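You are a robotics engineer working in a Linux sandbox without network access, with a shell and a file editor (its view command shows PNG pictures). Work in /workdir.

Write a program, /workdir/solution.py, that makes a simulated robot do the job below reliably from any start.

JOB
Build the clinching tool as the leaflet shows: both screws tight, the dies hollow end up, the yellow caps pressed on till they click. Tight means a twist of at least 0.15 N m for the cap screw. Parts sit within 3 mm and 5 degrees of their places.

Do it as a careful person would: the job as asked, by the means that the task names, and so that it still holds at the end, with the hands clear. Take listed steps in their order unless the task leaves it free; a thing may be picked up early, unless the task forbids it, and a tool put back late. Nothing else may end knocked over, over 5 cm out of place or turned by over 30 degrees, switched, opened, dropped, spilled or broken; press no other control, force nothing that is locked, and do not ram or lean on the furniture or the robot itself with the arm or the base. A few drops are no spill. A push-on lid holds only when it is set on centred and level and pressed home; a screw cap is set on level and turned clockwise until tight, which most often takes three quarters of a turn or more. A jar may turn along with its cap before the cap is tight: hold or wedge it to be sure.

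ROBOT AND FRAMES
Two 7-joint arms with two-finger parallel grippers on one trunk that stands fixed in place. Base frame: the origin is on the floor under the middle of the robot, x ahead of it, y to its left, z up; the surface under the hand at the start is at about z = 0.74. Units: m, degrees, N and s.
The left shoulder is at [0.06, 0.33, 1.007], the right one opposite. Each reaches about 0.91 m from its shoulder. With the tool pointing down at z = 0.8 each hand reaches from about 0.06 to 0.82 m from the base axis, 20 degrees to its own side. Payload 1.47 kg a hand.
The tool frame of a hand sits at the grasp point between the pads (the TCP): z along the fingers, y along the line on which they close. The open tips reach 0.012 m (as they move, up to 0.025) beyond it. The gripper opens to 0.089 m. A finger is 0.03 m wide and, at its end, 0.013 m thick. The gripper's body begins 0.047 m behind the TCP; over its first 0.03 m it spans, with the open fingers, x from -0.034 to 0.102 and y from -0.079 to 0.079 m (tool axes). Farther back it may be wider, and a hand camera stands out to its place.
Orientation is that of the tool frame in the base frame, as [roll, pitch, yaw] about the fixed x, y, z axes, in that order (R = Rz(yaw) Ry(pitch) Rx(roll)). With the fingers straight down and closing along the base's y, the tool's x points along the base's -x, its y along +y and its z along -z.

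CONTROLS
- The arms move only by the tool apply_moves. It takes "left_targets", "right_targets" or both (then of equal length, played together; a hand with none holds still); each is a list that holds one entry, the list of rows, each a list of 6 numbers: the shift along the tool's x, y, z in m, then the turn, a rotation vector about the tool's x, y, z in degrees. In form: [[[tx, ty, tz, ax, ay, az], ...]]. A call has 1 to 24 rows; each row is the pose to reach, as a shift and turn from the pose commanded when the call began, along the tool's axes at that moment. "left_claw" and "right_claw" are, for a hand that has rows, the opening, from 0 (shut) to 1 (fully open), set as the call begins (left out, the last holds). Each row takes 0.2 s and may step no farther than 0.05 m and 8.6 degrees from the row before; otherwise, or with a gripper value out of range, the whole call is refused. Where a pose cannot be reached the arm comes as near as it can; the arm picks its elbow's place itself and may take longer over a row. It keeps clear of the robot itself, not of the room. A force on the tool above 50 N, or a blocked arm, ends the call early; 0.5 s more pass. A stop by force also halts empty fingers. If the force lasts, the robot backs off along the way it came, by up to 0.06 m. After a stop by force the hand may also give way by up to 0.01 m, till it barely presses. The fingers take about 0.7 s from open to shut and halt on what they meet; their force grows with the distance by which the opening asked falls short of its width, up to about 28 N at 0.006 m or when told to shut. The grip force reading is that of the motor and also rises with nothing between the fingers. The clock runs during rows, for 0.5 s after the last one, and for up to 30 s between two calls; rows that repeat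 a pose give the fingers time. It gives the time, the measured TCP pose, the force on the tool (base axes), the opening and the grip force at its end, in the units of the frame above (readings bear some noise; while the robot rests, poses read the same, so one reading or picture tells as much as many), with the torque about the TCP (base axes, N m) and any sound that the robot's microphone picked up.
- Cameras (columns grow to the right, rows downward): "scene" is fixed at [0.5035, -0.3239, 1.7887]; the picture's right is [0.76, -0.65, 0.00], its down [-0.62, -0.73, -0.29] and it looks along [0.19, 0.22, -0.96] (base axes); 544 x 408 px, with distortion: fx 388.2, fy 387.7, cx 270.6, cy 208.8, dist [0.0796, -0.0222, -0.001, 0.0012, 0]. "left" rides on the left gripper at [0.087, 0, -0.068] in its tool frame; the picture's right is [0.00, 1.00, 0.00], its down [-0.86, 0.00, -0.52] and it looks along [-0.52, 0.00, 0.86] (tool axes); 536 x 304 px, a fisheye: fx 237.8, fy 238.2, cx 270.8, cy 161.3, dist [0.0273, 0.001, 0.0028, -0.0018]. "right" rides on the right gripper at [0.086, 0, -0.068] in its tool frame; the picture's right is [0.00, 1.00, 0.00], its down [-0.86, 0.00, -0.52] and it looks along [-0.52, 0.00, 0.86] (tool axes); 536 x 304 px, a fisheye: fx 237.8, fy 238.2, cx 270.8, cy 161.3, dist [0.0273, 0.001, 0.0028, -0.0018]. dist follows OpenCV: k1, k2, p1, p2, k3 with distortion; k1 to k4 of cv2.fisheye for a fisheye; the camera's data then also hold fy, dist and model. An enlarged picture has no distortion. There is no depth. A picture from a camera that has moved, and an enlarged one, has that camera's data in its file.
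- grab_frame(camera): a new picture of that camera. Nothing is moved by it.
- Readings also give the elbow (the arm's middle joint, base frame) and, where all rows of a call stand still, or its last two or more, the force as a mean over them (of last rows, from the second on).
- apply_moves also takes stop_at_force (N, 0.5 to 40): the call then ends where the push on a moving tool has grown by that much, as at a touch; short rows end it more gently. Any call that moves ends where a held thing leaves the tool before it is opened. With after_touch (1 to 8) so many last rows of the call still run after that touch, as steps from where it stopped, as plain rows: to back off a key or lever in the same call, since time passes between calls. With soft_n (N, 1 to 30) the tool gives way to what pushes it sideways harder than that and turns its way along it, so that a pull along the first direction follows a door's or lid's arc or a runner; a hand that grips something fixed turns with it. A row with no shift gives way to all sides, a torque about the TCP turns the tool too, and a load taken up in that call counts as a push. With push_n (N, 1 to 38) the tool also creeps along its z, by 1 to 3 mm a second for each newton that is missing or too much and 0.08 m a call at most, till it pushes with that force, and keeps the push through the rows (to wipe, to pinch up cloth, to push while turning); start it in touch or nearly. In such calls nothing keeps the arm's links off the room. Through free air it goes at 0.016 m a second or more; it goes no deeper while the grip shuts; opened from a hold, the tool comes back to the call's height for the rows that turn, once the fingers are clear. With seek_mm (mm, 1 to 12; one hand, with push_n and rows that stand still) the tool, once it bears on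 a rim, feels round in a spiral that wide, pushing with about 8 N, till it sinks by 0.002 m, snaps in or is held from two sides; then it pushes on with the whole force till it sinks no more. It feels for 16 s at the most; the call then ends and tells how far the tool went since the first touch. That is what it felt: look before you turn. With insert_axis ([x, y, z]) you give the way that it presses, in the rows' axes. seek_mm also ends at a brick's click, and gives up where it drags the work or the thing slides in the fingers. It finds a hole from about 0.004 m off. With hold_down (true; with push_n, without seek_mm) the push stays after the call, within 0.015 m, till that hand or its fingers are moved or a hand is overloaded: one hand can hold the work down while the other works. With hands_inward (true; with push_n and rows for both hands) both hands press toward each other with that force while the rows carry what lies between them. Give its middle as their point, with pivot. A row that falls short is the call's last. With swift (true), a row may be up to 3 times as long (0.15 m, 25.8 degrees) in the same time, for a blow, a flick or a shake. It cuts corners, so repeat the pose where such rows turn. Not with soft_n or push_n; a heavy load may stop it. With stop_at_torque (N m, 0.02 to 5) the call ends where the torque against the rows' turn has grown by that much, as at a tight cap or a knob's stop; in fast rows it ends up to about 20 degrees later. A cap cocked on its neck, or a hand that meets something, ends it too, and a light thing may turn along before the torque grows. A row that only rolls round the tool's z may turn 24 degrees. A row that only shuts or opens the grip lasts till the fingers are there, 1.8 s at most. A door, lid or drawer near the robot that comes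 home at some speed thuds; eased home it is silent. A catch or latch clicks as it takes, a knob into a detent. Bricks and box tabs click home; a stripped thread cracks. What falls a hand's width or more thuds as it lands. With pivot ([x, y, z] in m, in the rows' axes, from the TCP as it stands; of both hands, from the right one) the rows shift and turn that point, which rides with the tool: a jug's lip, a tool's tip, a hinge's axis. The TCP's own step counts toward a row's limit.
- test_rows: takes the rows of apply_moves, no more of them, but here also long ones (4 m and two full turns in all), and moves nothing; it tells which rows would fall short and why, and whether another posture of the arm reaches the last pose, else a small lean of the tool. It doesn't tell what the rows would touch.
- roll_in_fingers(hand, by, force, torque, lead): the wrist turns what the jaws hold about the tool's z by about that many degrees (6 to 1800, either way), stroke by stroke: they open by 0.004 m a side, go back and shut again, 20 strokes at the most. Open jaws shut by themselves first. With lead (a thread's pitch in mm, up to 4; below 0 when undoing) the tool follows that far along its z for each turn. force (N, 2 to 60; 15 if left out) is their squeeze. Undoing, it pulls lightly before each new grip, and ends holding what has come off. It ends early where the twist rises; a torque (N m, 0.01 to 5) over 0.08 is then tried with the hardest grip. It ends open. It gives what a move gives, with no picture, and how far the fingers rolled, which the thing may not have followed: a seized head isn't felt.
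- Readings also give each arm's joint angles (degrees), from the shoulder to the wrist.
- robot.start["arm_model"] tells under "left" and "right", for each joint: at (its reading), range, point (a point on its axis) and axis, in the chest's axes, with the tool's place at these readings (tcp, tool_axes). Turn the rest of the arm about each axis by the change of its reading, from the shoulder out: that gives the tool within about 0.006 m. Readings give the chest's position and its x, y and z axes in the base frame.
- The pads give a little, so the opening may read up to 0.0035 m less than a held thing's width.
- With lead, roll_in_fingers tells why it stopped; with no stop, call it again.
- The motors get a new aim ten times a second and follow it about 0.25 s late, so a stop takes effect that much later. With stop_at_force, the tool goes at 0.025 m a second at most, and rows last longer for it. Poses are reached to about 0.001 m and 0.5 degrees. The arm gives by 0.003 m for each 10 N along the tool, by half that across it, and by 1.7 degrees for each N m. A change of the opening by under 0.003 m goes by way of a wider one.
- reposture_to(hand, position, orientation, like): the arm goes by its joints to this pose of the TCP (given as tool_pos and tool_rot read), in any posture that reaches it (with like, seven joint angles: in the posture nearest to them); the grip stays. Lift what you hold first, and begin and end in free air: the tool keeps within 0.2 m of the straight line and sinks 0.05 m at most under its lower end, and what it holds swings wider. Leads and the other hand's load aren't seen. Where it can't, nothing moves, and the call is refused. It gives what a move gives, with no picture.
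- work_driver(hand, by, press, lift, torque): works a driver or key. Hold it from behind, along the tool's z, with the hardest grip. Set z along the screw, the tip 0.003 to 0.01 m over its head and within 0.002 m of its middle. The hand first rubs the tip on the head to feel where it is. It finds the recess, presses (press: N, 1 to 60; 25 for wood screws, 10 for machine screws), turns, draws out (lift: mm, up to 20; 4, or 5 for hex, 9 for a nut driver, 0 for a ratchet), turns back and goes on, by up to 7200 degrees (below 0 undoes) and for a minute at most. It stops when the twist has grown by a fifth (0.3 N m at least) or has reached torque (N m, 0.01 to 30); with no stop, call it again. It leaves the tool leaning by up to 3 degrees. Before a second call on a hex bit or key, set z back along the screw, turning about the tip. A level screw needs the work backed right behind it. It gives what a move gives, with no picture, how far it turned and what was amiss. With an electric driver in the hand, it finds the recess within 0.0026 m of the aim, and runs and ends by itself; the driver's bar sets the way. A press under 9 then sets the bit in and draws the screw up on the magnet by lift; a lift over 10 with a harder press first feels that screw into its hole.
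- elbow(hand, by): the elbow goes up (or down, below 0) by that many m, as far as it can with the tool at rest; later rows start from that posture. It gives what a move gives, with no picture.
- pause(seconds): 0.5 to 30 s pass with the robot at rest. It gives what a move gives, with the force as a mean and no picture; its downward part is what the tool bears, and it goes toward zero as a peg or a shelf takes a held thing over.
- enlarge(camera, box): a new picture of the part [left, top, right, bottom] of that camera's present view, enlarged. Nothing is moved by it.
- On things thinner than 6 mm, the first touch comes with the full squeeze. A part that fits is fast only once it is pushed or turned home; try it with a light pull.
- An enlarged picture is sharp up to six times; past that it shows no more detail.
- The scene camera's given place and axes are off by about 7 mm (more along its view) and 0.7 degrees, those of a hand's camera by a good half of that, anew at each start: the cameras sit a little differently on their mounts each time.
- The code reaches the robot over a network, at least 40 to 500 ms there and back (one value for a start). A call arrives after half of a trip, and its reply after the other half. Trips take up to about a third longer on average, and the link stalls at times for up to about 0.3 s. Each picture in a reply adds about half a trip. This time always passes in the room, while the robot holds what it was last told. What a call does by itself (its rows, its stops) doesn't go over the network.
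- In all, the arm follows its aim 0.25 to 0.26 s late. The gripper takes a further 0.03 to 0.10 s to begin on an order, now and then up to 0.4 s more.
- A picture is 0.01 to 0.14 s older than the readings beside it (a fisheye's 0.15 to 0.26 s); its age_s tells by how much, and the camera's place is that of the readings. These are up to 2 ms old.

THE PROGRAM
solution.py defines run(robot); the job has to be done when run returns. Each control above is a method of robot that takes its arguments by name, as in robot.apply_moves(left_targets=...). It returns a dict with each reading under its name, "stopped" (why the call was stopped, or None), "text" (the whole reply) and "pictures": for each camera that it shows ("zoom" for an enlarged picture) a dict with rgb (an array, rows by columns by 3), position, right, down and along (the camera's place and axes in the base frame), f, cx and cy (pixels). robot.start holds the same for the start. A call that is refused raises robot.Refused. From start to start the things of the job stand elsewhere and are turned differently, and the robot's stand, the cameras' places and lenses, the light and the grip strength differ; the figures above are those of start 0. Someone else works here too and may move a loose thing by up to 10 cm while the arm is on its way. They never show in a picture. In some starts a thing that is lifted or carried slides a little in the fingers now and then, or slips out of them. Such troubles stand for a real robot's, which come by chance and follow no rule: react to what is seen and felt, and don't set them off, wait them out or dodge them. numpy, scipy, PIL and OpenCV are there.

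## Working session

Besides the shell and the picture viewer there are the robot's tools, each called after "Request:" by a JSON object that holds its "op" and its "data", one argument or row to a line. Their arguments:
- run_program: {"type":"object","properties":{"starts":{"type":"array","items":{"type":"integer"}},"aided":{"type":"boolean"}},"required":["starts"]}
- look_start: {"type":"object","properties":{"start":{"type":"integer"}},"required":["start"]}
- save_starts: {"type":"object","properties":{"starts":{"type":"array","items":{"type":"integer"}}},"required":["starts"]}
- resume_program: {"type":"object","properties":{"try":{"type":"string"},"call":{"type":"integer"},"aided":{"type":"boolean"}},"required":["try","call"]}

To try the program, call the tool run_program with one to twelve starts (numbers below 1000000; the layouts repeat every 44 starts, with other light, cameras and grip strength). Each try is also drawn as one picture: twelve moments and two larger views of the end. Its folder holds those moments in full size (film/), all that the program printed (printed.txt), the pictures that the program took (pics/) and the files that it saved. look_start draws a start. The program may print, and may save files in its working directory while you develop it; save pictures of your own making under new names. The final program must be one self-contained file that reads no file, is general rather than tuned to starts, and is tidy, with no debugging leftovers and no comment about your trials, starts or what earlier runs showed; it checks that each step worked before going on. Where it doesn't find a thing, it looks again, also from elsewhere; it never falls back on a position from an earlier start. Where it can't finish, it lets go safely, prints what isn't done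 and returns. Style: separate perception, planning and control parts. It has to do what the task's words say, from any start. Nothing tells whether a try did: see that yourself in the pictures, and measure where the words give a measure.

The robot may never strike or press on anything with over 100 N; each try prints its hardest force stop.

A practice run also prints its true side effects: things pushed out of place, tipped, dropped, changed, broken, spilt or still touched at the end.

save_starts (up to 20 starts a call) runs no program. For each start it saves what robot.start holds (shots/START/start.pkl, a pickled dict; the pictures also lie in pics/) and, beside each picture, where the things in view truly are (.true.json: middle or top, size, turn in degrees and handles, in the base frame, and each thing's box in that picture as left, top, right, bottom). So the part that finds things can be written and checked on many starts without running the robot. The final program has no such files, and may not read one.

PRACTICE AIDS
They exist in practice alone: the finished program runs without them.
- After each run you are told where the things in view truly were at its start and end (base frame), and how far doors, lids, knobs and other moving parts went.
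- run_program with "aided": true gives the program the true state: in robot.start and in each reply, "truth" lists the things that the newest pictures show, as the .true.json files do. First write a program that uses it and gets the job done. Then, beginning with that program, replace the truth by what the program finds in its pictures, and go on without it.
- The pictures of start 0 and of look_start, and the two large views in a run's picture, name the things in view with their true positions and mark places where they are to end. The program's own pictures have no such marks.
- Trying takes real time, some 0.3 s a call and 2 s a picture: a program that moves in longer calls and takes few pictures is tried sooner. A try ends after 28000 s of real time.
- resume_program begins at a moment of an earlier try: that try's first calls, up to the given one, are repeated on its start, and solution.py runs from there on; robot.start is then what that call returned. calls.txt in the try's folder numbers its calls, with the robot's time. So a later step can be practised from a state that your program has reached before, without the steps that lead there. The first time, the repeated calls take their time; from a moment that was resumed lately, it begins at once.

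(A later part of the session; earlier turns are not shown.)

```bash
cd /workdir; cat src/c_perception.py src/d_bench.py
```

```text
# ======================================================================================
# Perception: fits the models' edges to the pictures of the hand cameras
# ======================================================================================

TABLE_TINT = np.array([0.856, 1.0, 0.882], np.float32)      # the bench's green under white light


class Camera:
    """What has been learnt about one hand's camera."""

    def __init__(self):
        self.mount = frame()        # its true pose, seen from its stated one
        self.balance = None         # gains that take out its colour cast


class View:
    """An enlarged picture, with the pose and opening of the hand that took it."""

    def __init__(self, picture, camera, tool, gap):
        self.camera, self.tool = camera, tool
        self.focal, self.middle = picture["f"], np.array([picture["cx"], picture["cy"]])
        left, _, right = np.linalg.svd(np.stack([picture[k] for k in ("right", "down", "along")], 1))
        self.stated = frame(mapped(tool, CAMERA_PLACE), left @ right)
        self.fingers = Thing(gripper_in_view(round(gap, 3)), tool)
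        self.image = cv2.GaussianBlur(np.asarray(picture["rgb"], np.float32), (0, 0), 0.8)
        self.size = np.array(self.image.shape[1::-1])
        self._fields = {}
        if camera.balance is None:
            camera.balance = TABLE_TINT / self._table_colour()

    @property
    def pose(self):
        return self.stated @ self.camera.mount

    def project(self, points):
        seen = mapped(inverse(self.pose), points)
        return seen[..., :2] / np.maximum(seen[..., 2:], 1e-3) * self.focal + self.middle

    def contains(self, pixels, margin=3):
        return np.all((pixels >= margin) & (pixels < self.size - 1 - margin), -1)

    def at(self, layer, pixels):
        index = np.clip(pixels + 0.5, 0, self.size - 1).astype(np.int32)
        return layer[index[..., 1], index[..., 0]]

    def on_plane(self, pixels, height):
        rays = np.c_[(pixels - self.middle) / self.focal, np.ones(len(pixels))] @ axes(self.pose).T
        return origin(self.pose) + rays * (height - self.pose[2, 3]) / np.minimum(rays[:, 2:], -1e-3)

    def _table_colour(self):
        x, y = np.meshgrid(np.arange(0.45, 0.85, 0.01), np.arange(-0.45, 0.45, 0.01))
        pixels = self.project(np.c_[x.ravel(), y.ravel(), np.full(x.size, TABLE_HEIGHT)])
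        colours = self.at(self.image, pixels[self.contains(pixels)]) + 1
        green = colours[:, 1] / (colours[:, 0] + colours[:, 2])
        colour = np.median(colours[green > np.median(green)], 0)
        return colour / colour[1]

    @cached_property
    def labels(self):
        """The colour class of every pixel."""
        red, green, blue = cv2.split(np.log(self.image * self.camera.balance + 6))
        warm, cool = red - green, blue - green
        labels = np.full(warm.shape, GREY, np.uint8)
        labels[(warm < -0.065) & (cool < -0.045)] = TABLE
        labels[(warm > 0) & (warm - cool > 0.085)] = BEIGE
        labels[(cool < -0.45) & (warm > -0.15)] = YELLOW
        labels[(cool > 0.18) & (cool - warm > 0.35)] = BLUE
        labels[(warm > 0.6) & (cool > -0.5)] = RED
        return labels

    @cached_property
    def edges(self):
        """Thin edges: how sure each is, and the cosine and sine of twice its normal's angle."""
        shade = np.sqrt(self.image + 10) * 20
        dx, dy = (cv2.Sobel(shade, cv2.CV_32F, *order, scale=1 / 8) for order in ((1, 0), (0, 1)))
        cosine, sine = np.mean(dx * dx - dy * dy, 2), np.mean(2 * dx * dy, 2)
        power = np.hypot(cosine, sine) + 1e-6
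        normal = np.arctan2(sine, cosine) / 2
        rows, columns = np.indices(power.shape, np.float32)
        beside = [cv2.remap(power, columns + s * np.cos(normal), rows + s * np.sin(normal), cv2.INTER_LINEAR)
                  for s in both(1)]
        floor = max(2.0, 5 * np.sqrt(np.median(power)))
        sure = np.where((power > np.maximum(*beside)) & (power > floor ** 2 / 4), power / (power + floor ** 2), 0)
        return np.dstack([sure, sure * cosine / power, sure * sine / power]).astype(np.float32)

    def field(self, blur):
        """The edges' directions, smeared so that a near miss still scores."""
        if blur not in self._fields:
            self._fields[blur] = cv2.GaussianBlur(self.edges[..., 1:], (0, 0), blur) * np.float32(2.3 * blur)
        return self._fields[blur]

    def silhouette(self, things, grow=0):
        mask = np.zeros(self.image.shape[:2], np.uint8)
        for thing in things:
            for solid in thing.kind.shape.solids:
                corners = np.clip(self.project(mapped(thing.pose, solid.hull)), -20000, 20000)
                cv2.fillConvexPoly(mask, cv2.convexHull(np.round(corners).astype(np.int32)), 1)
        return cv2.dilate(mask, np.ones((2 * grow + 1,) * 2, np.uint8)) > 0

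    def sees(self, points, things):
        """Which points are in the picture and hidden neither by the things nor by the fingers."""
        seen = self.contains(self.project(points))
        eye, middle = origin(self.pose), points.mean(0)
        spread = np.linalg.norm(points - middle, axis=1).max()
        for thing in [self.fingers, *things]:
            along = np.clip((thing.centre - middle) @ (eye - middle) / np.sum((eye - middle) ** 2), 0, 1)
            if np.linalg.norm(thing.centre - middle - along * (eye - middle)) < thing.kind.shape.radius + spread:
                back = inverse(thing.pose)
                seen[seen] = ~thing.kind.shape.hides(mapped(back, points[seen]), mapped(back, eye))
        return seen

    def outline(self, thing, others):
        """The visible edge points of a thing, their pixels, and the edges' normals there."""
        eye = mapped(inverse(thing.pose), origin(self.pose))
        points, directions, facing = thing.kind.shape.outline(eye[None])
        points, directions = mapped(thing.pose, points[0]), directions @ axes(thing.pose).T
        keep = facing[0] & (np.abs(angle(directions, points - origin(self.pose)) - 90) < 75)
        if keep.any():
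            keep[keep] = self.sees(points[keep], [thing, *others])
        pixels = self.project(points[keep])
        along = unit(self.project(points[keep] + 1e-4 * directions[keep]) - pixels)
        return points[keep], pixels, along[:, ::-1] * [-1, 1]

    def nearest_edges(self, pixels, normals, reach):
        """How far along each normal the likeliest edge lies, and how sure that edge is."""
        steps = np.arange(-reach - 1, reach + 1.1, 0.5)
        lines = pixels[:, None] + steps[:, None] * normals[:, None]
        along = normals[:, None, ::-1] * [-1, 1]
        profile = sum(cv2.remap(self.image, (lines + k * along).astype(np.float32), None, cv2.INTER_LINEAR,
                                borderMode=cv2.BORDER_REPLICATE) for k in (-1.5, 0, 1.5)) / 3
        slope = np.linalg.norm(profile[:, 2:] - profile[:, :-2], axis=2)
        before, here, after, steps = slope[:, :-2], slope[:, 1:-1], slope[:, 2:], steps[2:-2]
        merit = ((here >= before) & (here > after)) * np.sqrt(here) * np.exp(-0.5 * (steps / (0.8 * reach)) ** 2)
        best = np.arange(len(pixels)), merit.argmax(1)
        bend = np.minimum(before[best] - 2 * here[best] + after[best], -1e-6)
        offsets = steps[best[1]] + np.clip(0.25 * (before[best] - after[best]) / bend, -0.5, 0.5)
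        return offsets, (merit[best] > 0) * here[best] ** 2 / (here[best] ** 2 + 3.5 ** 2)


def rough_scores(kind, poses, views, blur, samples=60):
    """How well each of many poses matches the pictures' edges, with nothing taken as hidden."""
    every = max(1, (len(kind.shape.creases) + len(kind.shape.flanks)) // samples) | 1
    total, count = np.zeros(len(poses)), np.zeros(len(poses))
    centres = mapped(poses, kind.shape.centre)
    for view in views:
        margin = -0.5 * kind.shape.radius * view.focal / np.linalg.norm(centres.mean(0) - origin(view.pose))
        within = np.flatnonzero(view.contains(view.project(centres), margin))
        for chunk in np.array_split(within, len(within) // 1000 + 1):
            local = inverse(view.pose) @ poses[chunk]
            points, directions, facing = kind.shape.outline(origin(inverse(local)), every)
            points, directions = mapped(local, points), directions @ axes(local).swapaxes(1, 2)
            flat = points[..., :2] / np.maximum(points[..., 2:], 1e-3)
            dx, dy = np.moveaxis(directions[..., :2] - flat * directions[..., 2:], -1, 0)
            pixels = flat * view.focal + view.middle
            facing &= view.contains(pixels)
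            cosine, sine = np.moveaxis(view.at(view.field(blur), pixels), -1, 0)
            agree = (cosine * (dy * dy - dx * dx) - sine * 2 * dx * dy) / (dx * dx + dy * dy + 0.02)
            total[chunk] += np.sum(np.minimum(agree, 1) * facing, 1)
            count[chunk] += facing.sum(1)
    return total / (count + 0.2 * samples)


def climb(thing, views, spread, basis=np.eye(3), blurs=(5, 5, 3, 3, 1.5)):
    """Moves a thing to the best of random nearby poses, in ever smaller steps."""
    chance = np.random.default_rng(0)
    for step, blur in enumerate(blurs):
        twists = chance.normal(size=(400, 6)) * spread * 0.6 ** step
        twists[0] = 0
        poses = twisted(thing.pose, (twists.reshape(-1, 2, 3) @ basis.T).reshape(-1, 6), thing.centre)
        thing.pose = poses[np.argmax(rough_scores(thing.kind, poses, views, blur, 100))]


def refine(thing, views, others, spread, basis=np.eye(3), reaches=(5, 3, 2, 2)):
    """Fits a thing's pose to the edges. It is expected within the spread (three shifts and three
    turns along the basis) of where it was. Returns the information that the edges hold on it."""
    weight = np.kron(np.eye(2), basis) / np.asarray(spread)
    prior, moved, information = weight @ weight.T, np.zeros(6), np.zeros((6, 6))
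    for reach in reaches:
        slopes, offsets, sure = [], [], []
        for view in views:
            points, pixels, normals = view.outline(thing, others)
            if len(points):
                seen = mapped(inverse(view.pose), points)
                pull = np.c_[normals, -np.sum(normals * seen[:, :2], 1) / seen[:, 2]] * view.focal / seen[:, 2:]
                pull = pull @ axes(view.pose).T
                slopes.append(np.c_[pull, np.radians(np.cross(points - thing.centre, pull))])
                for found, values in zip((offsets, sure), view.nearest_edges(pixels, normals, reach)):
                    found.append(values)
        if not slopes:
            break
        slopes, offsets, sure = map(np.concatenate, (slopes, offsets, sure))
        step = np.zeros(6)
        for scale in np.array([3, 2, 1, 1, 1]) * max(0.35, reach / 6):
            trust = sure / (1 + ((offsets - slopes @ step) / scale) ** 2)
            information = slopes.T @ (slopes * trust[:, None])
            step = np.linalg.solve(information + prior, slopes.T @ (trust * offsets) - prior @ moved)
        thing.pose, moved = twisted(thing.pose, step, thing.centre), moved + step
    return information


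def quality(thing, views, others):
    """From 0 to 1: how well the pictures bear a thing out. None if they hardly show its place."""
    shape, found, tinted = thing.kind.shape, [], []
    for view in views:
        points, pixels, normals = view.outline(thing, others)
        if len(points):
            slack = max(1.0, 0.0004 * view.focal / np.linalg.norm(thing.centre - origin(view.pose)))
            doubled = np.stack([normals[:, 0] ** 2 - normals[:, 1] ** 2, 2 * normals[:, 0] * normals[:, 1]], 1)
            near = view.at(view.edges, pixels[:, None] + np.linspace(-slack, slack, 5)[:, None] * normals[:, None])
            agree = np.sum(near[..., 1:] * doubled[:, None], -1)
            found.append(np.max(np.where(agree > 0.6 * near[..., 0], near[..., 0], 0), 1))
            skin = mapped(thing.pose, shape.skin[:, 0])
            skin = skin[angle(shape.skin[:, 1] @ axes(thing.pose).T, origin(view.pose) - skin) < 70]
            labels = view.at(view.labels, view.project(skin[view.sees(skin, [thing, *others])]))
            tinted.append(np.isin(labels, thing.kind.colours) + 0.4 * (labels == TABLE) * (GREY in thing.kind.colours))
    if sum(map(len, found)) < 0.12 * len(shape.creases) or not sum(map(len, tinted)):
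        return None
    return np.concatenate(found).mean() * min(1, np.concatenate(tinted).mean() / 0.55)


def table_outline(views):
    """The convex outline of the bench top, in the plan."""
    x, y = np.meshgrid(np.arange(0.1, 1.4, 0.01), np.arange(-1, 1, 0.01))
    grid = np.dstack([x, y, np.full(x.shape, TABLE_HEIGHT)])
    green = np.zeros(x.shape, np.uint8)
    for view in views:
        pixels = view.project(grid)
        solid = cv2.morphologyEx(np.uint8(view.labels == TABLE), cv2.MORPH_OPEN, np.ones((7, 7), np.uint8))
        green |= view.at(solid, pixels) & view.contains(pixels)
    _, patches, sizes, _ = cv2.connectedComponentsWithStats(green)
    largest = 1 + np.argmax(sizes[1:, cv2.CC_STAT_AREA])
    return cv2.convexHull(grid[patches == largest, :2].astype(np.float32))[:, 0].astype(float)


def inside(outline, points):
    """How far within a convex outline the points lie, in the plan."""
    inward = unit(np.roll(outline, -1, 0) - outline)[:, ::-1] * [-1, 1]
    return np.min(points[..., :2] @ inward.T - np.sum(outline * inward, 1), -1)


def resting(kind, roll, yaws, level):
    """Poses of a thing that lies on a level surface, with its middle over the frame's origin."""
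    poses = turn("z", yaws) @ turn("x", roll)
    lift = level - mapped(turn("x", roll), kind.shape.hull)[:, 2].min()
    return shifted(poses, lift * UP - mapped(poses, kind.shape.centre) * [1, 1, 0])


def guesses(kind, views, known, where, level):
    """Poses at which a thing of this kind would cover pixels that nothing known accounts for."""
    pitch = np.clip(kind.shape.radius / 22, 0.002, 0.014)
    layers = []
    for view in views:
        likely = np.isin(view.labels, kind.colours)
        if GREY in kind.colours:
            likely |= cv2.dilate(np.uint8(view.edges[..., 0] > 0.7), np.ones((5, 5), np.uint8)) > 0
        likely = cv2.morphologyEx(np.uint8(likely), cv2.MORPH_CLOSE, np.ones((7, 7), np.uint8)) > 0
        masking = [thing for thing in known if thing.hull[:, 2].max() > level + 0.002]
        hidden = view.silhouette([view.fingers, *masking], 3)
        layers.append(np.where(hidden, np.nan, likely).astype(np.float32))

    def agreement(points):
        votes, voters = 0, 0
        for view, layer in zip(views, layers):
            pixels = view.project(points)
            vote = np.where(view.contains(pixels), view.at(layer, pixels), np.nan)
            votes, voters = votes + np.nansum(vote, -1), voters + np.isfinite(vote).sum(-1)
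        return votes / (voters + 0.1 * points.shape[-2])

    probes = kind.shape.skin[::len(kind.shape.skin) // 14, 0]
    for roll in kind.rolls:
        span = 360 if roll % 180 else kind.period or 1
        stances = resting(kind, roll, np.arange(0, span, np.degrees(2 * pitch / kind.shape.radius)), level)
        height = mapped(stances[0], kind.shape.centre)[2]
        spots = np.concatenate([view.on_plane(np.argwhere(layer == 1)[:, ::-1], height)
                                for view, layer in zip(views, layers)])
        cells = np.unique(np.round(spots[:, :2] / pitch) @ [1, 1j])
        spots = np.c_[cells.real * pitch, cells.imag * pitch, np.full(len(cells), height)]
        spots = spots[where(spots)]
        spots = spots[agreement(spots[:, None]) > 0.6]
        if len(spots):
            spots = spots[::len(spots) * len(stances) // 150000 + 1] * [1, 1, 0]
            cover = agreement((mapped(stances, probes) + spots[:, None, None]).astype(np.float32)).ravel()
            best = np.argsort(-cover)[:6000]
            spot, stance = np.divmod(best[cover[best] > 0.45], len(stances))
            if len(spot):
                yield shifted(stances[stance], spots[spot])


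def settle(thing, views, others, level):
    """Refines a rough pose, and uses that things which stand or lie on a surface touch it."""
    shape = thing.kind.shape
    if thing.kind.holds:
        sway = min(10, np.degrees(0.012 / shape.radius))
        climb(thing, views, np.array([0.002, 0.002, 0.001 + shape.radius / 20, sway, sway, 3]))
        refine(thing, views, others, [0.005, 0.005, 0.003, sway, sway, 10], reaches=(3, 2, 2))
        end = np.copysign(UP, z_axis(thing.pose))
        if angle(z_axis(thing.pose), end) > np.degrees(0.0025 / shape.radius):
            return
        thing.pose = twisted(thing.pose, np.r_[0, 0, 0, swing(z_axis(thing.pose), end)], thing.centre)
        above = thing.hull[:, 2].min() - level
        if abs(above) > 0.002:
            return
        thing.pose = shifted(thing.pose, -above * UP)
    else:
        climb(thing, views, np.array([1, 1, 0, 0, 0, 0]) * shape.radius / 30 + [0, 0, 0, 0, 0, 2])
    refine(thing, views, others, [0.005, 0.005, 1e-5, 0.001, 0.001, 10], reaches=(3, 2))


def search(kind, views, known, where, level, tries=4):
    """The best supported thing of a kind on a level surface, and its quality."""
    rough = []
    for poses in guesses(kind, views, known, where, level):
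        scores = rough_scores(kind, poses, views, 3 if kind.shape.radius > 0.04 else 1.5)
        centres = mapped(poses, kind.shape.centre)
        for _ in range(tries):
            best = np.argmax(scores)
            rough.append((scores[best], Thing(kind, poses[best])))
            scores[np.linalg.norm(centres - centres[best], axis=1) < 0.25 * kind.shape.radius] = -1
    rough.sort(key=lambda entry: -entry[0])
    results = [(0, None)]
    for score, thing in rough[:tries + len(kind.rolls)]:
        if score > max(0.05, 0.5 * rough[0][0]):
            near = [view for view in views if view.contains(view.project(thing.centre), -40)]
            settle(thing, near, known, level)
            results.append((quality(thing, near, known) or 0, thing))
    return max(results, key=lambda entry: entry[0])


def calibrate(base, views, others, passes):
    """Finds the base's pose and how each camera truly sits, from views of the base from several places."""
    cameras = list(dict.fromkeys(view.camera for view in views))
    prior = np.diag(np.r_[0.02, 0.02, 0.00002, 0.01, 0.01, 5, np.tile([0.004] * 3 + [0.4] * 3, len(cameras))] ** -2.0)
    for reaches in passes:
        mounts = [np.r_[origin(camera.mount), rotation_vector(axes(camera.mount))] for camera in cameras]
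        normal, target = prior.copy(), -prior @ np.concatenate([np.zeros(6), *mounts])
        for view in views:
            seen = Thing(BASE, base.pose)
            information = refine(seen, [view], others, [0.01, 0.01, 0.01, 1.5, 1.5, 3], reaches=reaches)
            if (quality(seen, [view], others) or 0) < 0.45:
                continue
            offset = np.r_[seen.centre - base.centre, rotation_vector(axes(seen.pose) @ axes(base.pose).T)]
            # A camera that sits otherwise than assumed shows the base moved the opposite way.
            lever = np.radians(np.cross(np.eye(3), base.centre - origin(view.pose))).T
            mounting = np.block([[np.eye(3), lever], [np.zeros((3, 3)), np.eye(3)]]) @ np.kron(np.eye(2), axes(view.pose))
            design = np.zeros((6, len(prior)))
            column = 6 + 6 * cameras.index(view.camera)
            design[:, :6], design[:, column:column + 6] = np.eye(6), -mounting
            jitter = mounting @ np.diag(np.repeat([0.00015, 0.02], 3) ** 2) @ mounting.T
            weight = information @ np.linalg.inv(np.eye(6) + jitter @ information)
            normal += design.T @ weight @ design
            target += design.T @ weight @ offset
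        step = np.linalg.solve(normal, target)
        base.pose = twisted(base.pose, step[:6], base.centre)
        for camera, change in zip(cameras, step[6:].reshape(-1, 6)):
            camera.mount = camera.mount @ frame(change[:3], rotation(change[3:]))


class Bench:
    """What is known of the things on the bench."""

    SURE, LIKELY = 0.6, 0.36        # qualities

    def __init__(self, outline):
        self.outline, self.things = outline, []

    def all(self, kind):
        return [thing for thing in self.things if thing.kind is kind]

    def others(self, *things):
        return [thing for thing in self.things if thing not in things]

    def surfaces(self):
        """The levels on which things can lie, each with a test of which spots it covers."""
        yield TABLE_HEIGHT, lambda spots: inside(self.outline, spots) > -0.02
        for thing in self.things:
            deck = thing.kind.deck
            if deck and angle(z_axis(thing.pose), UP) < 3:
                back = inverse(thing.pose @ deck.pose)
                yield (mapped(thing.pose, deck.hull)[:, 2].max(),
                       lambda spots, back=back, half=deck.half: np.all(abs(mapped(back, spots))[..., :2] < half[:2], -1))

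    def discover(self, kind, views):
        """Looks in the pictures for one more thing of a kind, and notes it."""
        best, found = self.LIKELY, None
        for level, where in self.surfaces():
            score, thing = search(kind, views, self.things, where, level)
            if score > best:
                best, found = score, thing
            if best > self.SURE or not kind.holds:
                break
        if found:
            self.things.append(found)
        return found

    def complete(self, views, kinds=KINDS):
        """Looks in the pictures for all that is missing."""
        for kind in kinds:
            while len(self.all(kind)) < kind.count and self.discover(kind, views):
                pass

    def track(self, thing, views):
        """Fits a thing anew where it was. False if the newest picture says that it is not there."""
        seen, others = Thing(thing.kind, thing.pose), self.others(thing)
        levels = [level for level, where in self.surfaces() if where(thing.centre)]
        level = min(levels or [TABLE_HEIGHT], key=lambda level: abs(level - thing.hull[:, 2].min()))
        settle(seen, views, others, level)
        if (quality(seen, views[-1:], others) or 0) < self.LIKELY:
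            return False
        thing.pose = seen.pose
        return True

    def review(self, views):
        """Forgets the loose things that the pictures contradict, and looks in them for all that is missing."""
        for thing in [thing for thing in self.things if thing.loose]:
            score = quality(thing, views, self.others(thing))
            if score is not None and score < self.LIKELY and not self.track(thing, views):
                self.things.remove(thing)
        self.complete(views, [kind for kind in KINDS if kind.holds])


def fit_in_hand(thing, view, others):
    """Finds where a held thing sits in the fingers, between which it may have slid or turned."""
    basis, results = axes(view.tool), []
    down = unit(basis @ (basis.T @ -UP * [1, 0, 1]))
    spread = [0.002, 0.0003, 0.003, 0.5, 3, 3 if thing.kind.period else 0.5]
    for slide, pitch in [(0, 0), (0.003, 0), (-0.003, 0), (0.006, 0), (0.01, 0), (0.015, 0), (0, 5), (0, -5), (0, 12), (0, -12)]:
        twist = np.r_[slide * down, pitch * basis[:, 1]]
        seen = Thing(thing.kind, twisted(thing.pose, twist, mapped(view.tool, 0.015 * UP)))
        refine(seen, [view], others, spread, basis, reaches=(10, 6, 3, 2))
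        results.append(((quality(seen, [view], others) or 0) - 0.04 * bool(results), seen.pose))
    score, pose = max(results, key=lambda result: result[0])
    if score > 0.25:
        thing.pose = pose
    return score
```

```bash
cd /workdir; cat src/e_planning.py
```

```text
# ======================================================================================
# Planning: where a hand can go, how it takes hold of a thing, and from where it looks
# ======================================================================================

JAW_PLAY = 0.006            # between an open pad and the thing
STAND_OFF = 0.055           # from here the hand has a last look before it takes a thing
HEADROOM = 0.02
MOST_LEAN, MOST_SPIN = 56, 140


class Relief:
    """The heights of the bench and its things on a grid. What is above it can be lowered straight to there."""

    CELL, CORNER, SIZE = 0.002, np.array([0.0, -1.0]), np.array([700, 1000])

    def __init__(self, things):
        self.things = things
        self.height = np.full(self.SIZE, TABLE_HEIGHT, np.float32)
        self._widened = {}
        for thing in things:
            low, high = self._cells(thing.hull.min(0) - self.CELL), self._cells(thing.hull.max(0) + self.CELL) + 1
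            window = self.height[low[0]:high[0], low[1]:high[1]]
            plan = (np.indices(window.shape).reshape(2, -1).T + low) * self.CELL + self.CORNER
            back = inverse(thing.pose)
            floor, sky = mapped(back, np.c_[plan, np.zeros(len(plan))]), mapped(back, thing.centre + 1000 * UP)
            for solid in thing.kind.shape.solids:
                enter, leave = solid.crossing(floor, sky, -0.0002)
                np.maximum(window, np.where(leave > enter, leave * (1000 + thing.centre[2]), 0).reshape(window.shape), out=window)

    def _cells(self, points):
        return np.clip((points[..., :2] - self.CORNER) / self.CELL + 0.5, 0, self.SIZE - 1).astype(np.int32)

    def lift(self, points, margin):
        """By how much each set of points must rise to clear all that is within a margin beside it."""
        if margin not in self._widened:
            size = 2 * round(margin / self.CELL) + 1
            self._widened[margin] = cv2.dilate(self.height, cv2.getStructuringElement(cv2.MORPH_ELLIPSE, (size, size)))
        cells = self._cells(points)
        return np.max(self._widened[margin][cells[..., 0], cells[..., 1]] - points[..., 2], -1)

    def free_radius(self, spots):
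        cells = self._cells(spots)
        distance = cv2.distanceTransform(np.uint8(self.height < TABLE_HEIGHT + 0.001), cv2.DIST_L2, 5)
        return distance[cells[..., 0], cells[..., 1]] * self.CELL


@lru_cache(maxsize=None)
def probes(width):
    """Points on a gripper that is open for a width: on its pads, on its knuckles and on the rest."""
    gap = min(width + 2 * JAW_PLAY, FULL_GAP)
    boxes = gripper(gap)
    pads = np.concatenate([box.creases(0.004)[:, 0] for box in boxes[:2]])
    pads = pads[pads[:, 2] > fingertip(gap) - 0.025] + (fingertip(width) - fingertip(gap)) * UP
    knuckles, body = (np.concatenate([part(spacing)[:, 0] for box in group for part in (box.creases, box.skin)])
                      for group, spacing in ((boxes[:4], 0.012), (boxes[4:], 0.024)))
    return pads, knuckles[knuckles[:, 2] < fingertip(gap) - 0.02], body


class Reach:
    """What one arm can reach with its elbow up."""

    def __init__(self, shoulder):
        self.shoulder = shoulder
        self.refused = []           # poses of the tool that the robot said it would fall short of

    def wrist(self, tools):
        """Where the wrist joint is, and how far the hand is spun from pointing its camera outward."""
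        along = z_axis(tools)
        back = origin(tools) - 0.247 * along
        outward = unit((back - self.shoulder) * [1, 1, 0])
        outward = unit(outward - along * np.sum(outward * along, -1, keepdims=True))
        return back - 0.076 * outward, heading(np.einsum("...i,...ij->...j", outward, axes(tools)))

    def strain(self, tools, rise=0.0):
        """How awkward poses are, also when raised somewhat; infinite where they are out of reach."""
        wrist, spin = self.wrist(tools)
        lean = angle(z_axis(tools), -UP)
        spans = np.stack([np.linalg.norm(wrist + up * UP - self.shoulder, axis=-1) for up in (0, rise)])
        near, far = spans.min(0), spans.max(0)
        cost = (lean / 30) ** 2 + 0.4 * (spin / 100) ** 2 + (np.maximum(far - 0.59, 0) + np.maximum(0.2 - near, 0)) / 0.04
        possible = (lean < MOST_LEAN) & (abs(spin) < MOST_SPIN) & (near > 0.115) & (far < 0.634)
        for pose in self.refused:
            alike = np.einsum("...ij,ij->...", axes(tools), axes(pose)) > 1 + 2 * np.cos(np.radians(25))
            possible &= ~alike | (np.linalg.norm(origin(tools) - origin(pose), axis=-1) > 0.1)
        return np.where(possible, cost, np.inf)

    def bulk(self, tools, width):
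        """Points on the gripper's body and under the wrist."""
        housing = np.concatenate([0.055 * circle(0.055, 0.025) - 0.03 * UP, 0.03 * circle(0.03, 0.025) - 0.06 * UP])
        return np.concatenate([mapped(tools, probes(width)[2]), self.wrist(tools)[0][..., None, :] + housing], -2)

    def course(self, start, end):
        """Poses on an arc round the shoulder, a row apart, that keep the hand's spin within its range."""
        def polar(tool):
            offset = origin(tool) - self.shoulder
            local = axes(turn("z", -heading(offset)) @ tool)
            lean = swing(-UP, local[:, 2])
            return np.r_[heading(offset), np.hypot(*offset[:2]), tool[2, 3], heading(rotation(-lean) @ local[:, 0]), lean]

        def poses(count):
            values = np.linspace(polar(start), polar(end), count + 1)
            local = frame(values[:, 1:3] @ [[1, 0, 0], [0, 0, 1]], rotation(values[:, 4:])) @ turn("z", values[:, 3])
            return shifted(turn("z", values[:, 0]) @ local @ turn("x", 180), self.shoulder * [1, 1, 0])

        fine = poses(40)
        return poses(max(1, int(np.ceil(40 * rows_needed(fine[:-1], fine[1:]).max()))))

    def flight(self, relief, start, end, width, load=None):
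        """A course that keeps above everything. The load is a cloud of points in the tool's axes."""
        poses = self.course(start, end)
        points = [self.bulk(poses, width)] + [mapped(poses, part) for part in (*probes(width)[:2], load) if part is not None]
        points = np.concatenate(points, 1)
        lifts = relief.lift(points, 0.026)
        for thing in relief.things:
            if thing.loose:     # it may have been moved since it was seen
                near = np.linalg.norm((points - thing.centre)[..., :2], axis=-1) < 0.1 + thing.kind.shape.radius / 2
                lifts = np.maximum(lifts, np.max(np.where(near, thing.hull[:, 2].max() - points[..., 2] - 0.01, -1), 1))
        needed = poses[:, 2, 3] + np.maximum(lifts + HEADROOM, 0)
        poses[:, 2, 3] = np.minimum(np.maximum.accumulate(needed), np.maximum.accumulate(needed[::-1])[::-1])
        return np.concatenate([poses, end[None]])


def rows_needed(start, end, stride=0.042, sweep=7.6):
    turned = np.linalg.norm(rotation_vector(axes(inverse(start) @ end)), axis=-1)
    return np.maximum(np.linalg.norm(origin(end) - origin(start), axis=-1) / stride, turned / sweep)


SIGHT = unit(np.array([-0.37, 0.0, 0.93]))      # the middle of the camera's view past the open fingers


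def viewpoints(reach, relief, start, point, distance, direction=-UP, spin=None):
    """Poses for a look at a point, roughly along a direction, with their costs; the best first."""
    spins, tilts, ranges = (a.ravel() for a in np.meshgrid(np.arange(-120, 121, 20), np.arange(-40, 56, 8), [1, 1.2, 1.45]))
    tools = turn("z", heading(point - reach.shoulder) + spins) @ turn("x", 180) @ turn("y", tilts)
    sight = axes(tools) @ SIGHT
    tools = shifted(tools, point - distance * ranges[:, None] * sight - axes(tools) @ CAMERA_PLACE)
    points = np.concatenate([reach.bulk(tools, FULL_GAP), mapped(tools, probes(FULL_GAP)[0])], 1)
    cost = 0.5 * reach.strain(tools) + angle(sight, direction) / 12 + 4 * (ranges - 1)
    cost += rows_needed(start, tools) / 25 if spin is None else abs(spins - spin) / 25
    cost[relief.lift(points, 0.026) > -HEADROOM] = np.inf
    return [(cost[i], tools[i]) for i in np.argsort(cost) if np.isfinite(cost[i])]


@dataclass
class Grasps:
    """Ways to hold a kind of thing, one per row."""
    tools: np.ndarray           # the tool's pose in the thing's axes
    widths: np.ndarray
    bearings: np.ndarray        # how long a stretch of it lies well within the pads
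    levers: np.ndarray          # from the middle of that stretch to the centre of gravity, in the tool's axes

    def __getitem__(self, index):
        return Grasps(self.tools[index], self.widths[index], self.bearings[index], self.levers[index])


@lru_cache(maxsize=None)
def grasps_of(kind):
    found = []
    cloud = kind.shape.cloud[::len(kind.shape.cloud) // 500 + 1].astype(np.float32)
    for hold in kind.holds:
        tip, length = fingertip(hold.width), hold.top - hold.bottom
        heights = hold.bottom + length * ticks(length, max(0.004, length / 7))
        pitch, height, across, depth = (a.ravel() for a in np.meshgrid(
            np.arange(-170, 181, 10), heights, [-0.011, -0.005, 0, 0.005, 0.011], [0.003, 0.006, 0.0095]))
        tools = frame(np.outer(height, UP)) @ turn("y", pitch) @ turn("x", 180) @ frame(np.c_[-across, 0 * across, depth - tip])
        line = mapped(inverse(tools), np.outer(hold.bottom + length * ticks(length, 0.001), UP))
        within = np.minimum(PAD_WIDTH / 2 - abs(line[..., 0]), PAD_LENGTH / 2 - abs(line[..., 2] - tip + PAD_LENGTH / 2))
        share = np.clip(within / 0.004, 0, 1)
        bearings = share.mean(1) * length * (2 if hold.flat else 1)
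        middles = np.sum(share[..., None] * line, 1) / share.sum(1, keepdims=True)
        for base in hold.frames:
            back = inverse(base @ tools)
            x, y, z = np.moveaxis(mapped(back.astype(np.float32), cloud), -1, 0)
            fouled = ((abs(y) > hold.width / 2 + 0.001) & (abs(x) < PAD_WIDTH / 2 + 0.003) & (z < tip + 0.003)) | (z < -0.038)
            keep = ~fouled.any(1) & (bearings > 0.0024)
            levers = mapped(back, kind.balance * UP) - middles
            found.append([(base @ tools)[keep], np.full(keep.sum(), hold.width), bearings[keep], levers[keep]])
    return Grasps(*map(np.concatenate, zip(*found)))


def twins(kind, pose):
    """The poses in which a thing looks the same and that differ for a hand."""
    if kind.period:
        return pose @ turn("z", np.arange(0, 360, kind.period))
    if abs(z_axis(pose)[2]) > 0.9:
        return pose @ turn("z", np.arange(0, 360, 30))
    return pose @ turn("z", heading(axes(pose).T @ UP) + np.array([0, 180]))


def grasp_costs(reach, relief, kind, grasps, poses, rise, slack=0.0):
    """The cost of each grasp (rows) on a thing in each of some poses (columns); infinite where it won't do."""
    tools = poses @ grasps.tools[:, None]
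    cost = reach.strain(tools, rise)
    torque = kind.weight * abs(np.einsum("gi,gpi->gp", np.cross(grasps.levers, [0, 1, 0]), tools[..., 2, :3]))
    cost += (torque / (6 * grasps.bearings[:, None])) ** 2 + 2 * tools[..., 2, 1] ** 2
    for width in np.unique(grasps.widths):
        pads, knuckles, _ = probes(width)
        live = np.nonzero(np.isfinite(cost) & (grasps.widths == width)[:, None])
        lift = relief.lift(mapped(tools[live].astype(np.float32), pads.astype(np.float32)), 0.002)
        cost[live] += np.where(lift < slack - 0.0012, 400 * np.maximum(lift + 0.004, 0), np.inf)
        live = np.nonzero(np.isfinite(cost) & (grasps.widths == width)[:, None])
        for chunk in zip(*(np.array_split(index, len(index) // 1000 + 1) for index in live)):
            placed = tools[chunk].astype(np.float32)
            fingers, bulk = mapped(placed, knuckles.astype(np.float32)), reach.bulk(placed, width)
            tight = np.maximum(relief.lift(fingers, 0.004), relief.lift(bulk, 0.012)) > slack - 0.004
            close = np.maximum(relief.lift(fingers, 0.012), relief.lift(bulk, 0.026)) > -0.01
            cost[chunk] += np.where(tight, np.inf, 1.0 * close)
    return cost


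def holding_costs(grasps):
    """Firm grasps with the thing on the tool's axis cost least."""
    return 0.012 / np.minimum(grasps.bearings, 0.03) + 25 * abs(origin(inverse(grasps.tools))[:, 0] * z_axis(grasps.tools)[:, 2] ** 8)


def tilt(pose):
    return angle(z_axis(pose), UP)


def staging_poses(reaches, relief, outline, thing):
    """Poses on free spots of the bench in which a thing may be set down."""
    x, y = np.meshgrid(np.arange(0.25, 0.9, 0.02), np.arange(-0.7, 0.7, 0.02))
    spots = np.c_[x.ravel(), y.ravel(), np.zeros(x.size)]
    room = np.minimum(relief.free_radius(spots), inside(outline, spots) - 0.02) - thing.kind.shape.radius
    spots, room = spots[room > 0.015], room[room > 0.015]
    if not len(spots):
        return
    distances = np.stack([np.linalg.norm((spots - reach.shoulder)[:, :2], axis=1) for reach in reaches])
    stretch = (np.maximum(abs(distances - 0.5) - 0.08, 0) / 0.07) ** 2
    crowding = 40 * np.maximum(0.1 - room, 0)
    errand = 2 * np.linalg.norm((spots - thing.centre)[:, :2], axis=1)
    for index in sorted({np.argmin(crowding + stretch.sum(0)), np.argmin(crowding + errand + stretch.min(0))}):
        for roll in thing.kind.stages:
            yaws = np.arange(0, 360 if roll else thing.kind.period or 1, 45)
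            yield from shifted(resting(thing.kind, roll, yaws, TABLE_HEIGHT), spots[index])


@dataclass
class Move:
    """A pick and a place by one arm."""
    cost: float
    arm: int = 0
    grasp: Grasps = None
    pick: np.ndarray = None     # the tool's pose
    goal: np.ndarray = None     # the thing's pose at the end
    seated: bool = False        # the goal is its seat, not a stop on the way


def plan_move(reaches, bench, thing, seat=None, slack=0.0):
    """The next move that takes a thing toward a seat or, without one, out of the way."""
    kind, grasps, relief = thing.kind, grasps_of(thing.kind), Relief(bench.others(thing))

    def end(pose, slack=0.0):
        poses = twins(kind, pose)
        costs = np.stack([grasp_costs(reach, relief, kind, grasps, poses, 0.06, slack) for reach in reaches])
        return costs.min(2), poses[costs.argmin(2)]

    def cheapest(first, last, seated):
        costs = first[0] + last[0] + holding_costs(grasps)
        best = np.unravel_index(costs.argmin(), costs.shape)
        grasp = grasps[best[1]]
        return Move(costs[best], best[0], grasp, first[1][best] @ grasp.tools, last[1][best], seated)

    here, there = end(thing.pose), None if seat is None else end(seat, slack)
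    moves = [cheapest(here, there, True) if there else Move(np.inf)]
    if moves[0].cost > 6 and np.isfinite(here[0]).any():
        for pose in staging_poses(reaches, relief, bench.outline, thing):
            stage = end(pose)
            onward = cheapest(stage, there, True).cost if there else tilt(pose) / 30
            if tilt(pose) < tilt(thing.pose) - 20:
                onward = min(onward, 30 + tilt(pose))
            moves.append(cheapest(here, stage, False))
            moves[-1].cost += onward + 3
    return min(moves, key=lambda move: move.cost)


def plan_setting_down(reach, bench, thing, grasp):
    """Poses in which a thing that is held can be set down, the best first."""
    relief = Relief(bench.others(thing))
    poses = [twin for pose in staging_poses([reach], relief, bench.outline, thing) for twin in twins(thing.kind, pose)]
    costs = grasp_costs(reach, relief, thing.kind, grasp, np.reshape(poses, (-1, 4, 4)), 0.06)[0]
    return [poses[i] for i in np.argsort(costs) if np.isfinite(costs[i])]


STROKE_STEP = 20


def stroke_costs(reach, relief, grasps, head, least=4):
    """The key's poses round a screw head, clockwise, and the costs (grasp, first pose, length) of strokes."""
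    poses = frame(head) @ turn("z", -np.arange(0, 360, STROKE_STEP))
    single = grasp_costs(reach, relief, KEY, grasps, poses, 0.03)
    worst = np.maximum.accumulate(np.stack([np.roll(single, -k, 1) for k in range(13)], -1), -1)
    worst[..., :least] = np.inf
    return poses, worst - 0.15 * np.arange(13)


def plan_key(reaches, bench, key, heads):
    """The arm and the grip on the key's handle with which it can be turned in each of the heads."""
    grasps, relief = grasps_of(KEY), Relief(bench.others(key))
    grasps, poses = grasps[grasps.widths == KEY.holds[0].width], twins(KEY, key.pose)
    costs = np.stack([grasp_costs(reach, relief, KEY, grasps, poses, 0.07) + holding_costs(grasps)[:, None]
                      + sum(stroke_costs(reach, relief, grasps, head)[1].min((1, 2)) for head in heads)[:, None]
                      for reach in reaches])
    arm, grasp, twin = np.unravel_index(costs.argmin(), costs.shape)
    return Move(costs.min(), arm, grasps[grasp], poses[twin] @ grasps.tools[grasp], poses[twin], True)


def aligned(thing, goal):
    """The goal, for a round thing spun so that it takes the least turning to get there."""
    if thing.kind.period:
        return goal
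    return frame(origin(goal), rotation(swing(z_axis(thing.pose), z_axis(goal))) @ axes(thing.pose))
```

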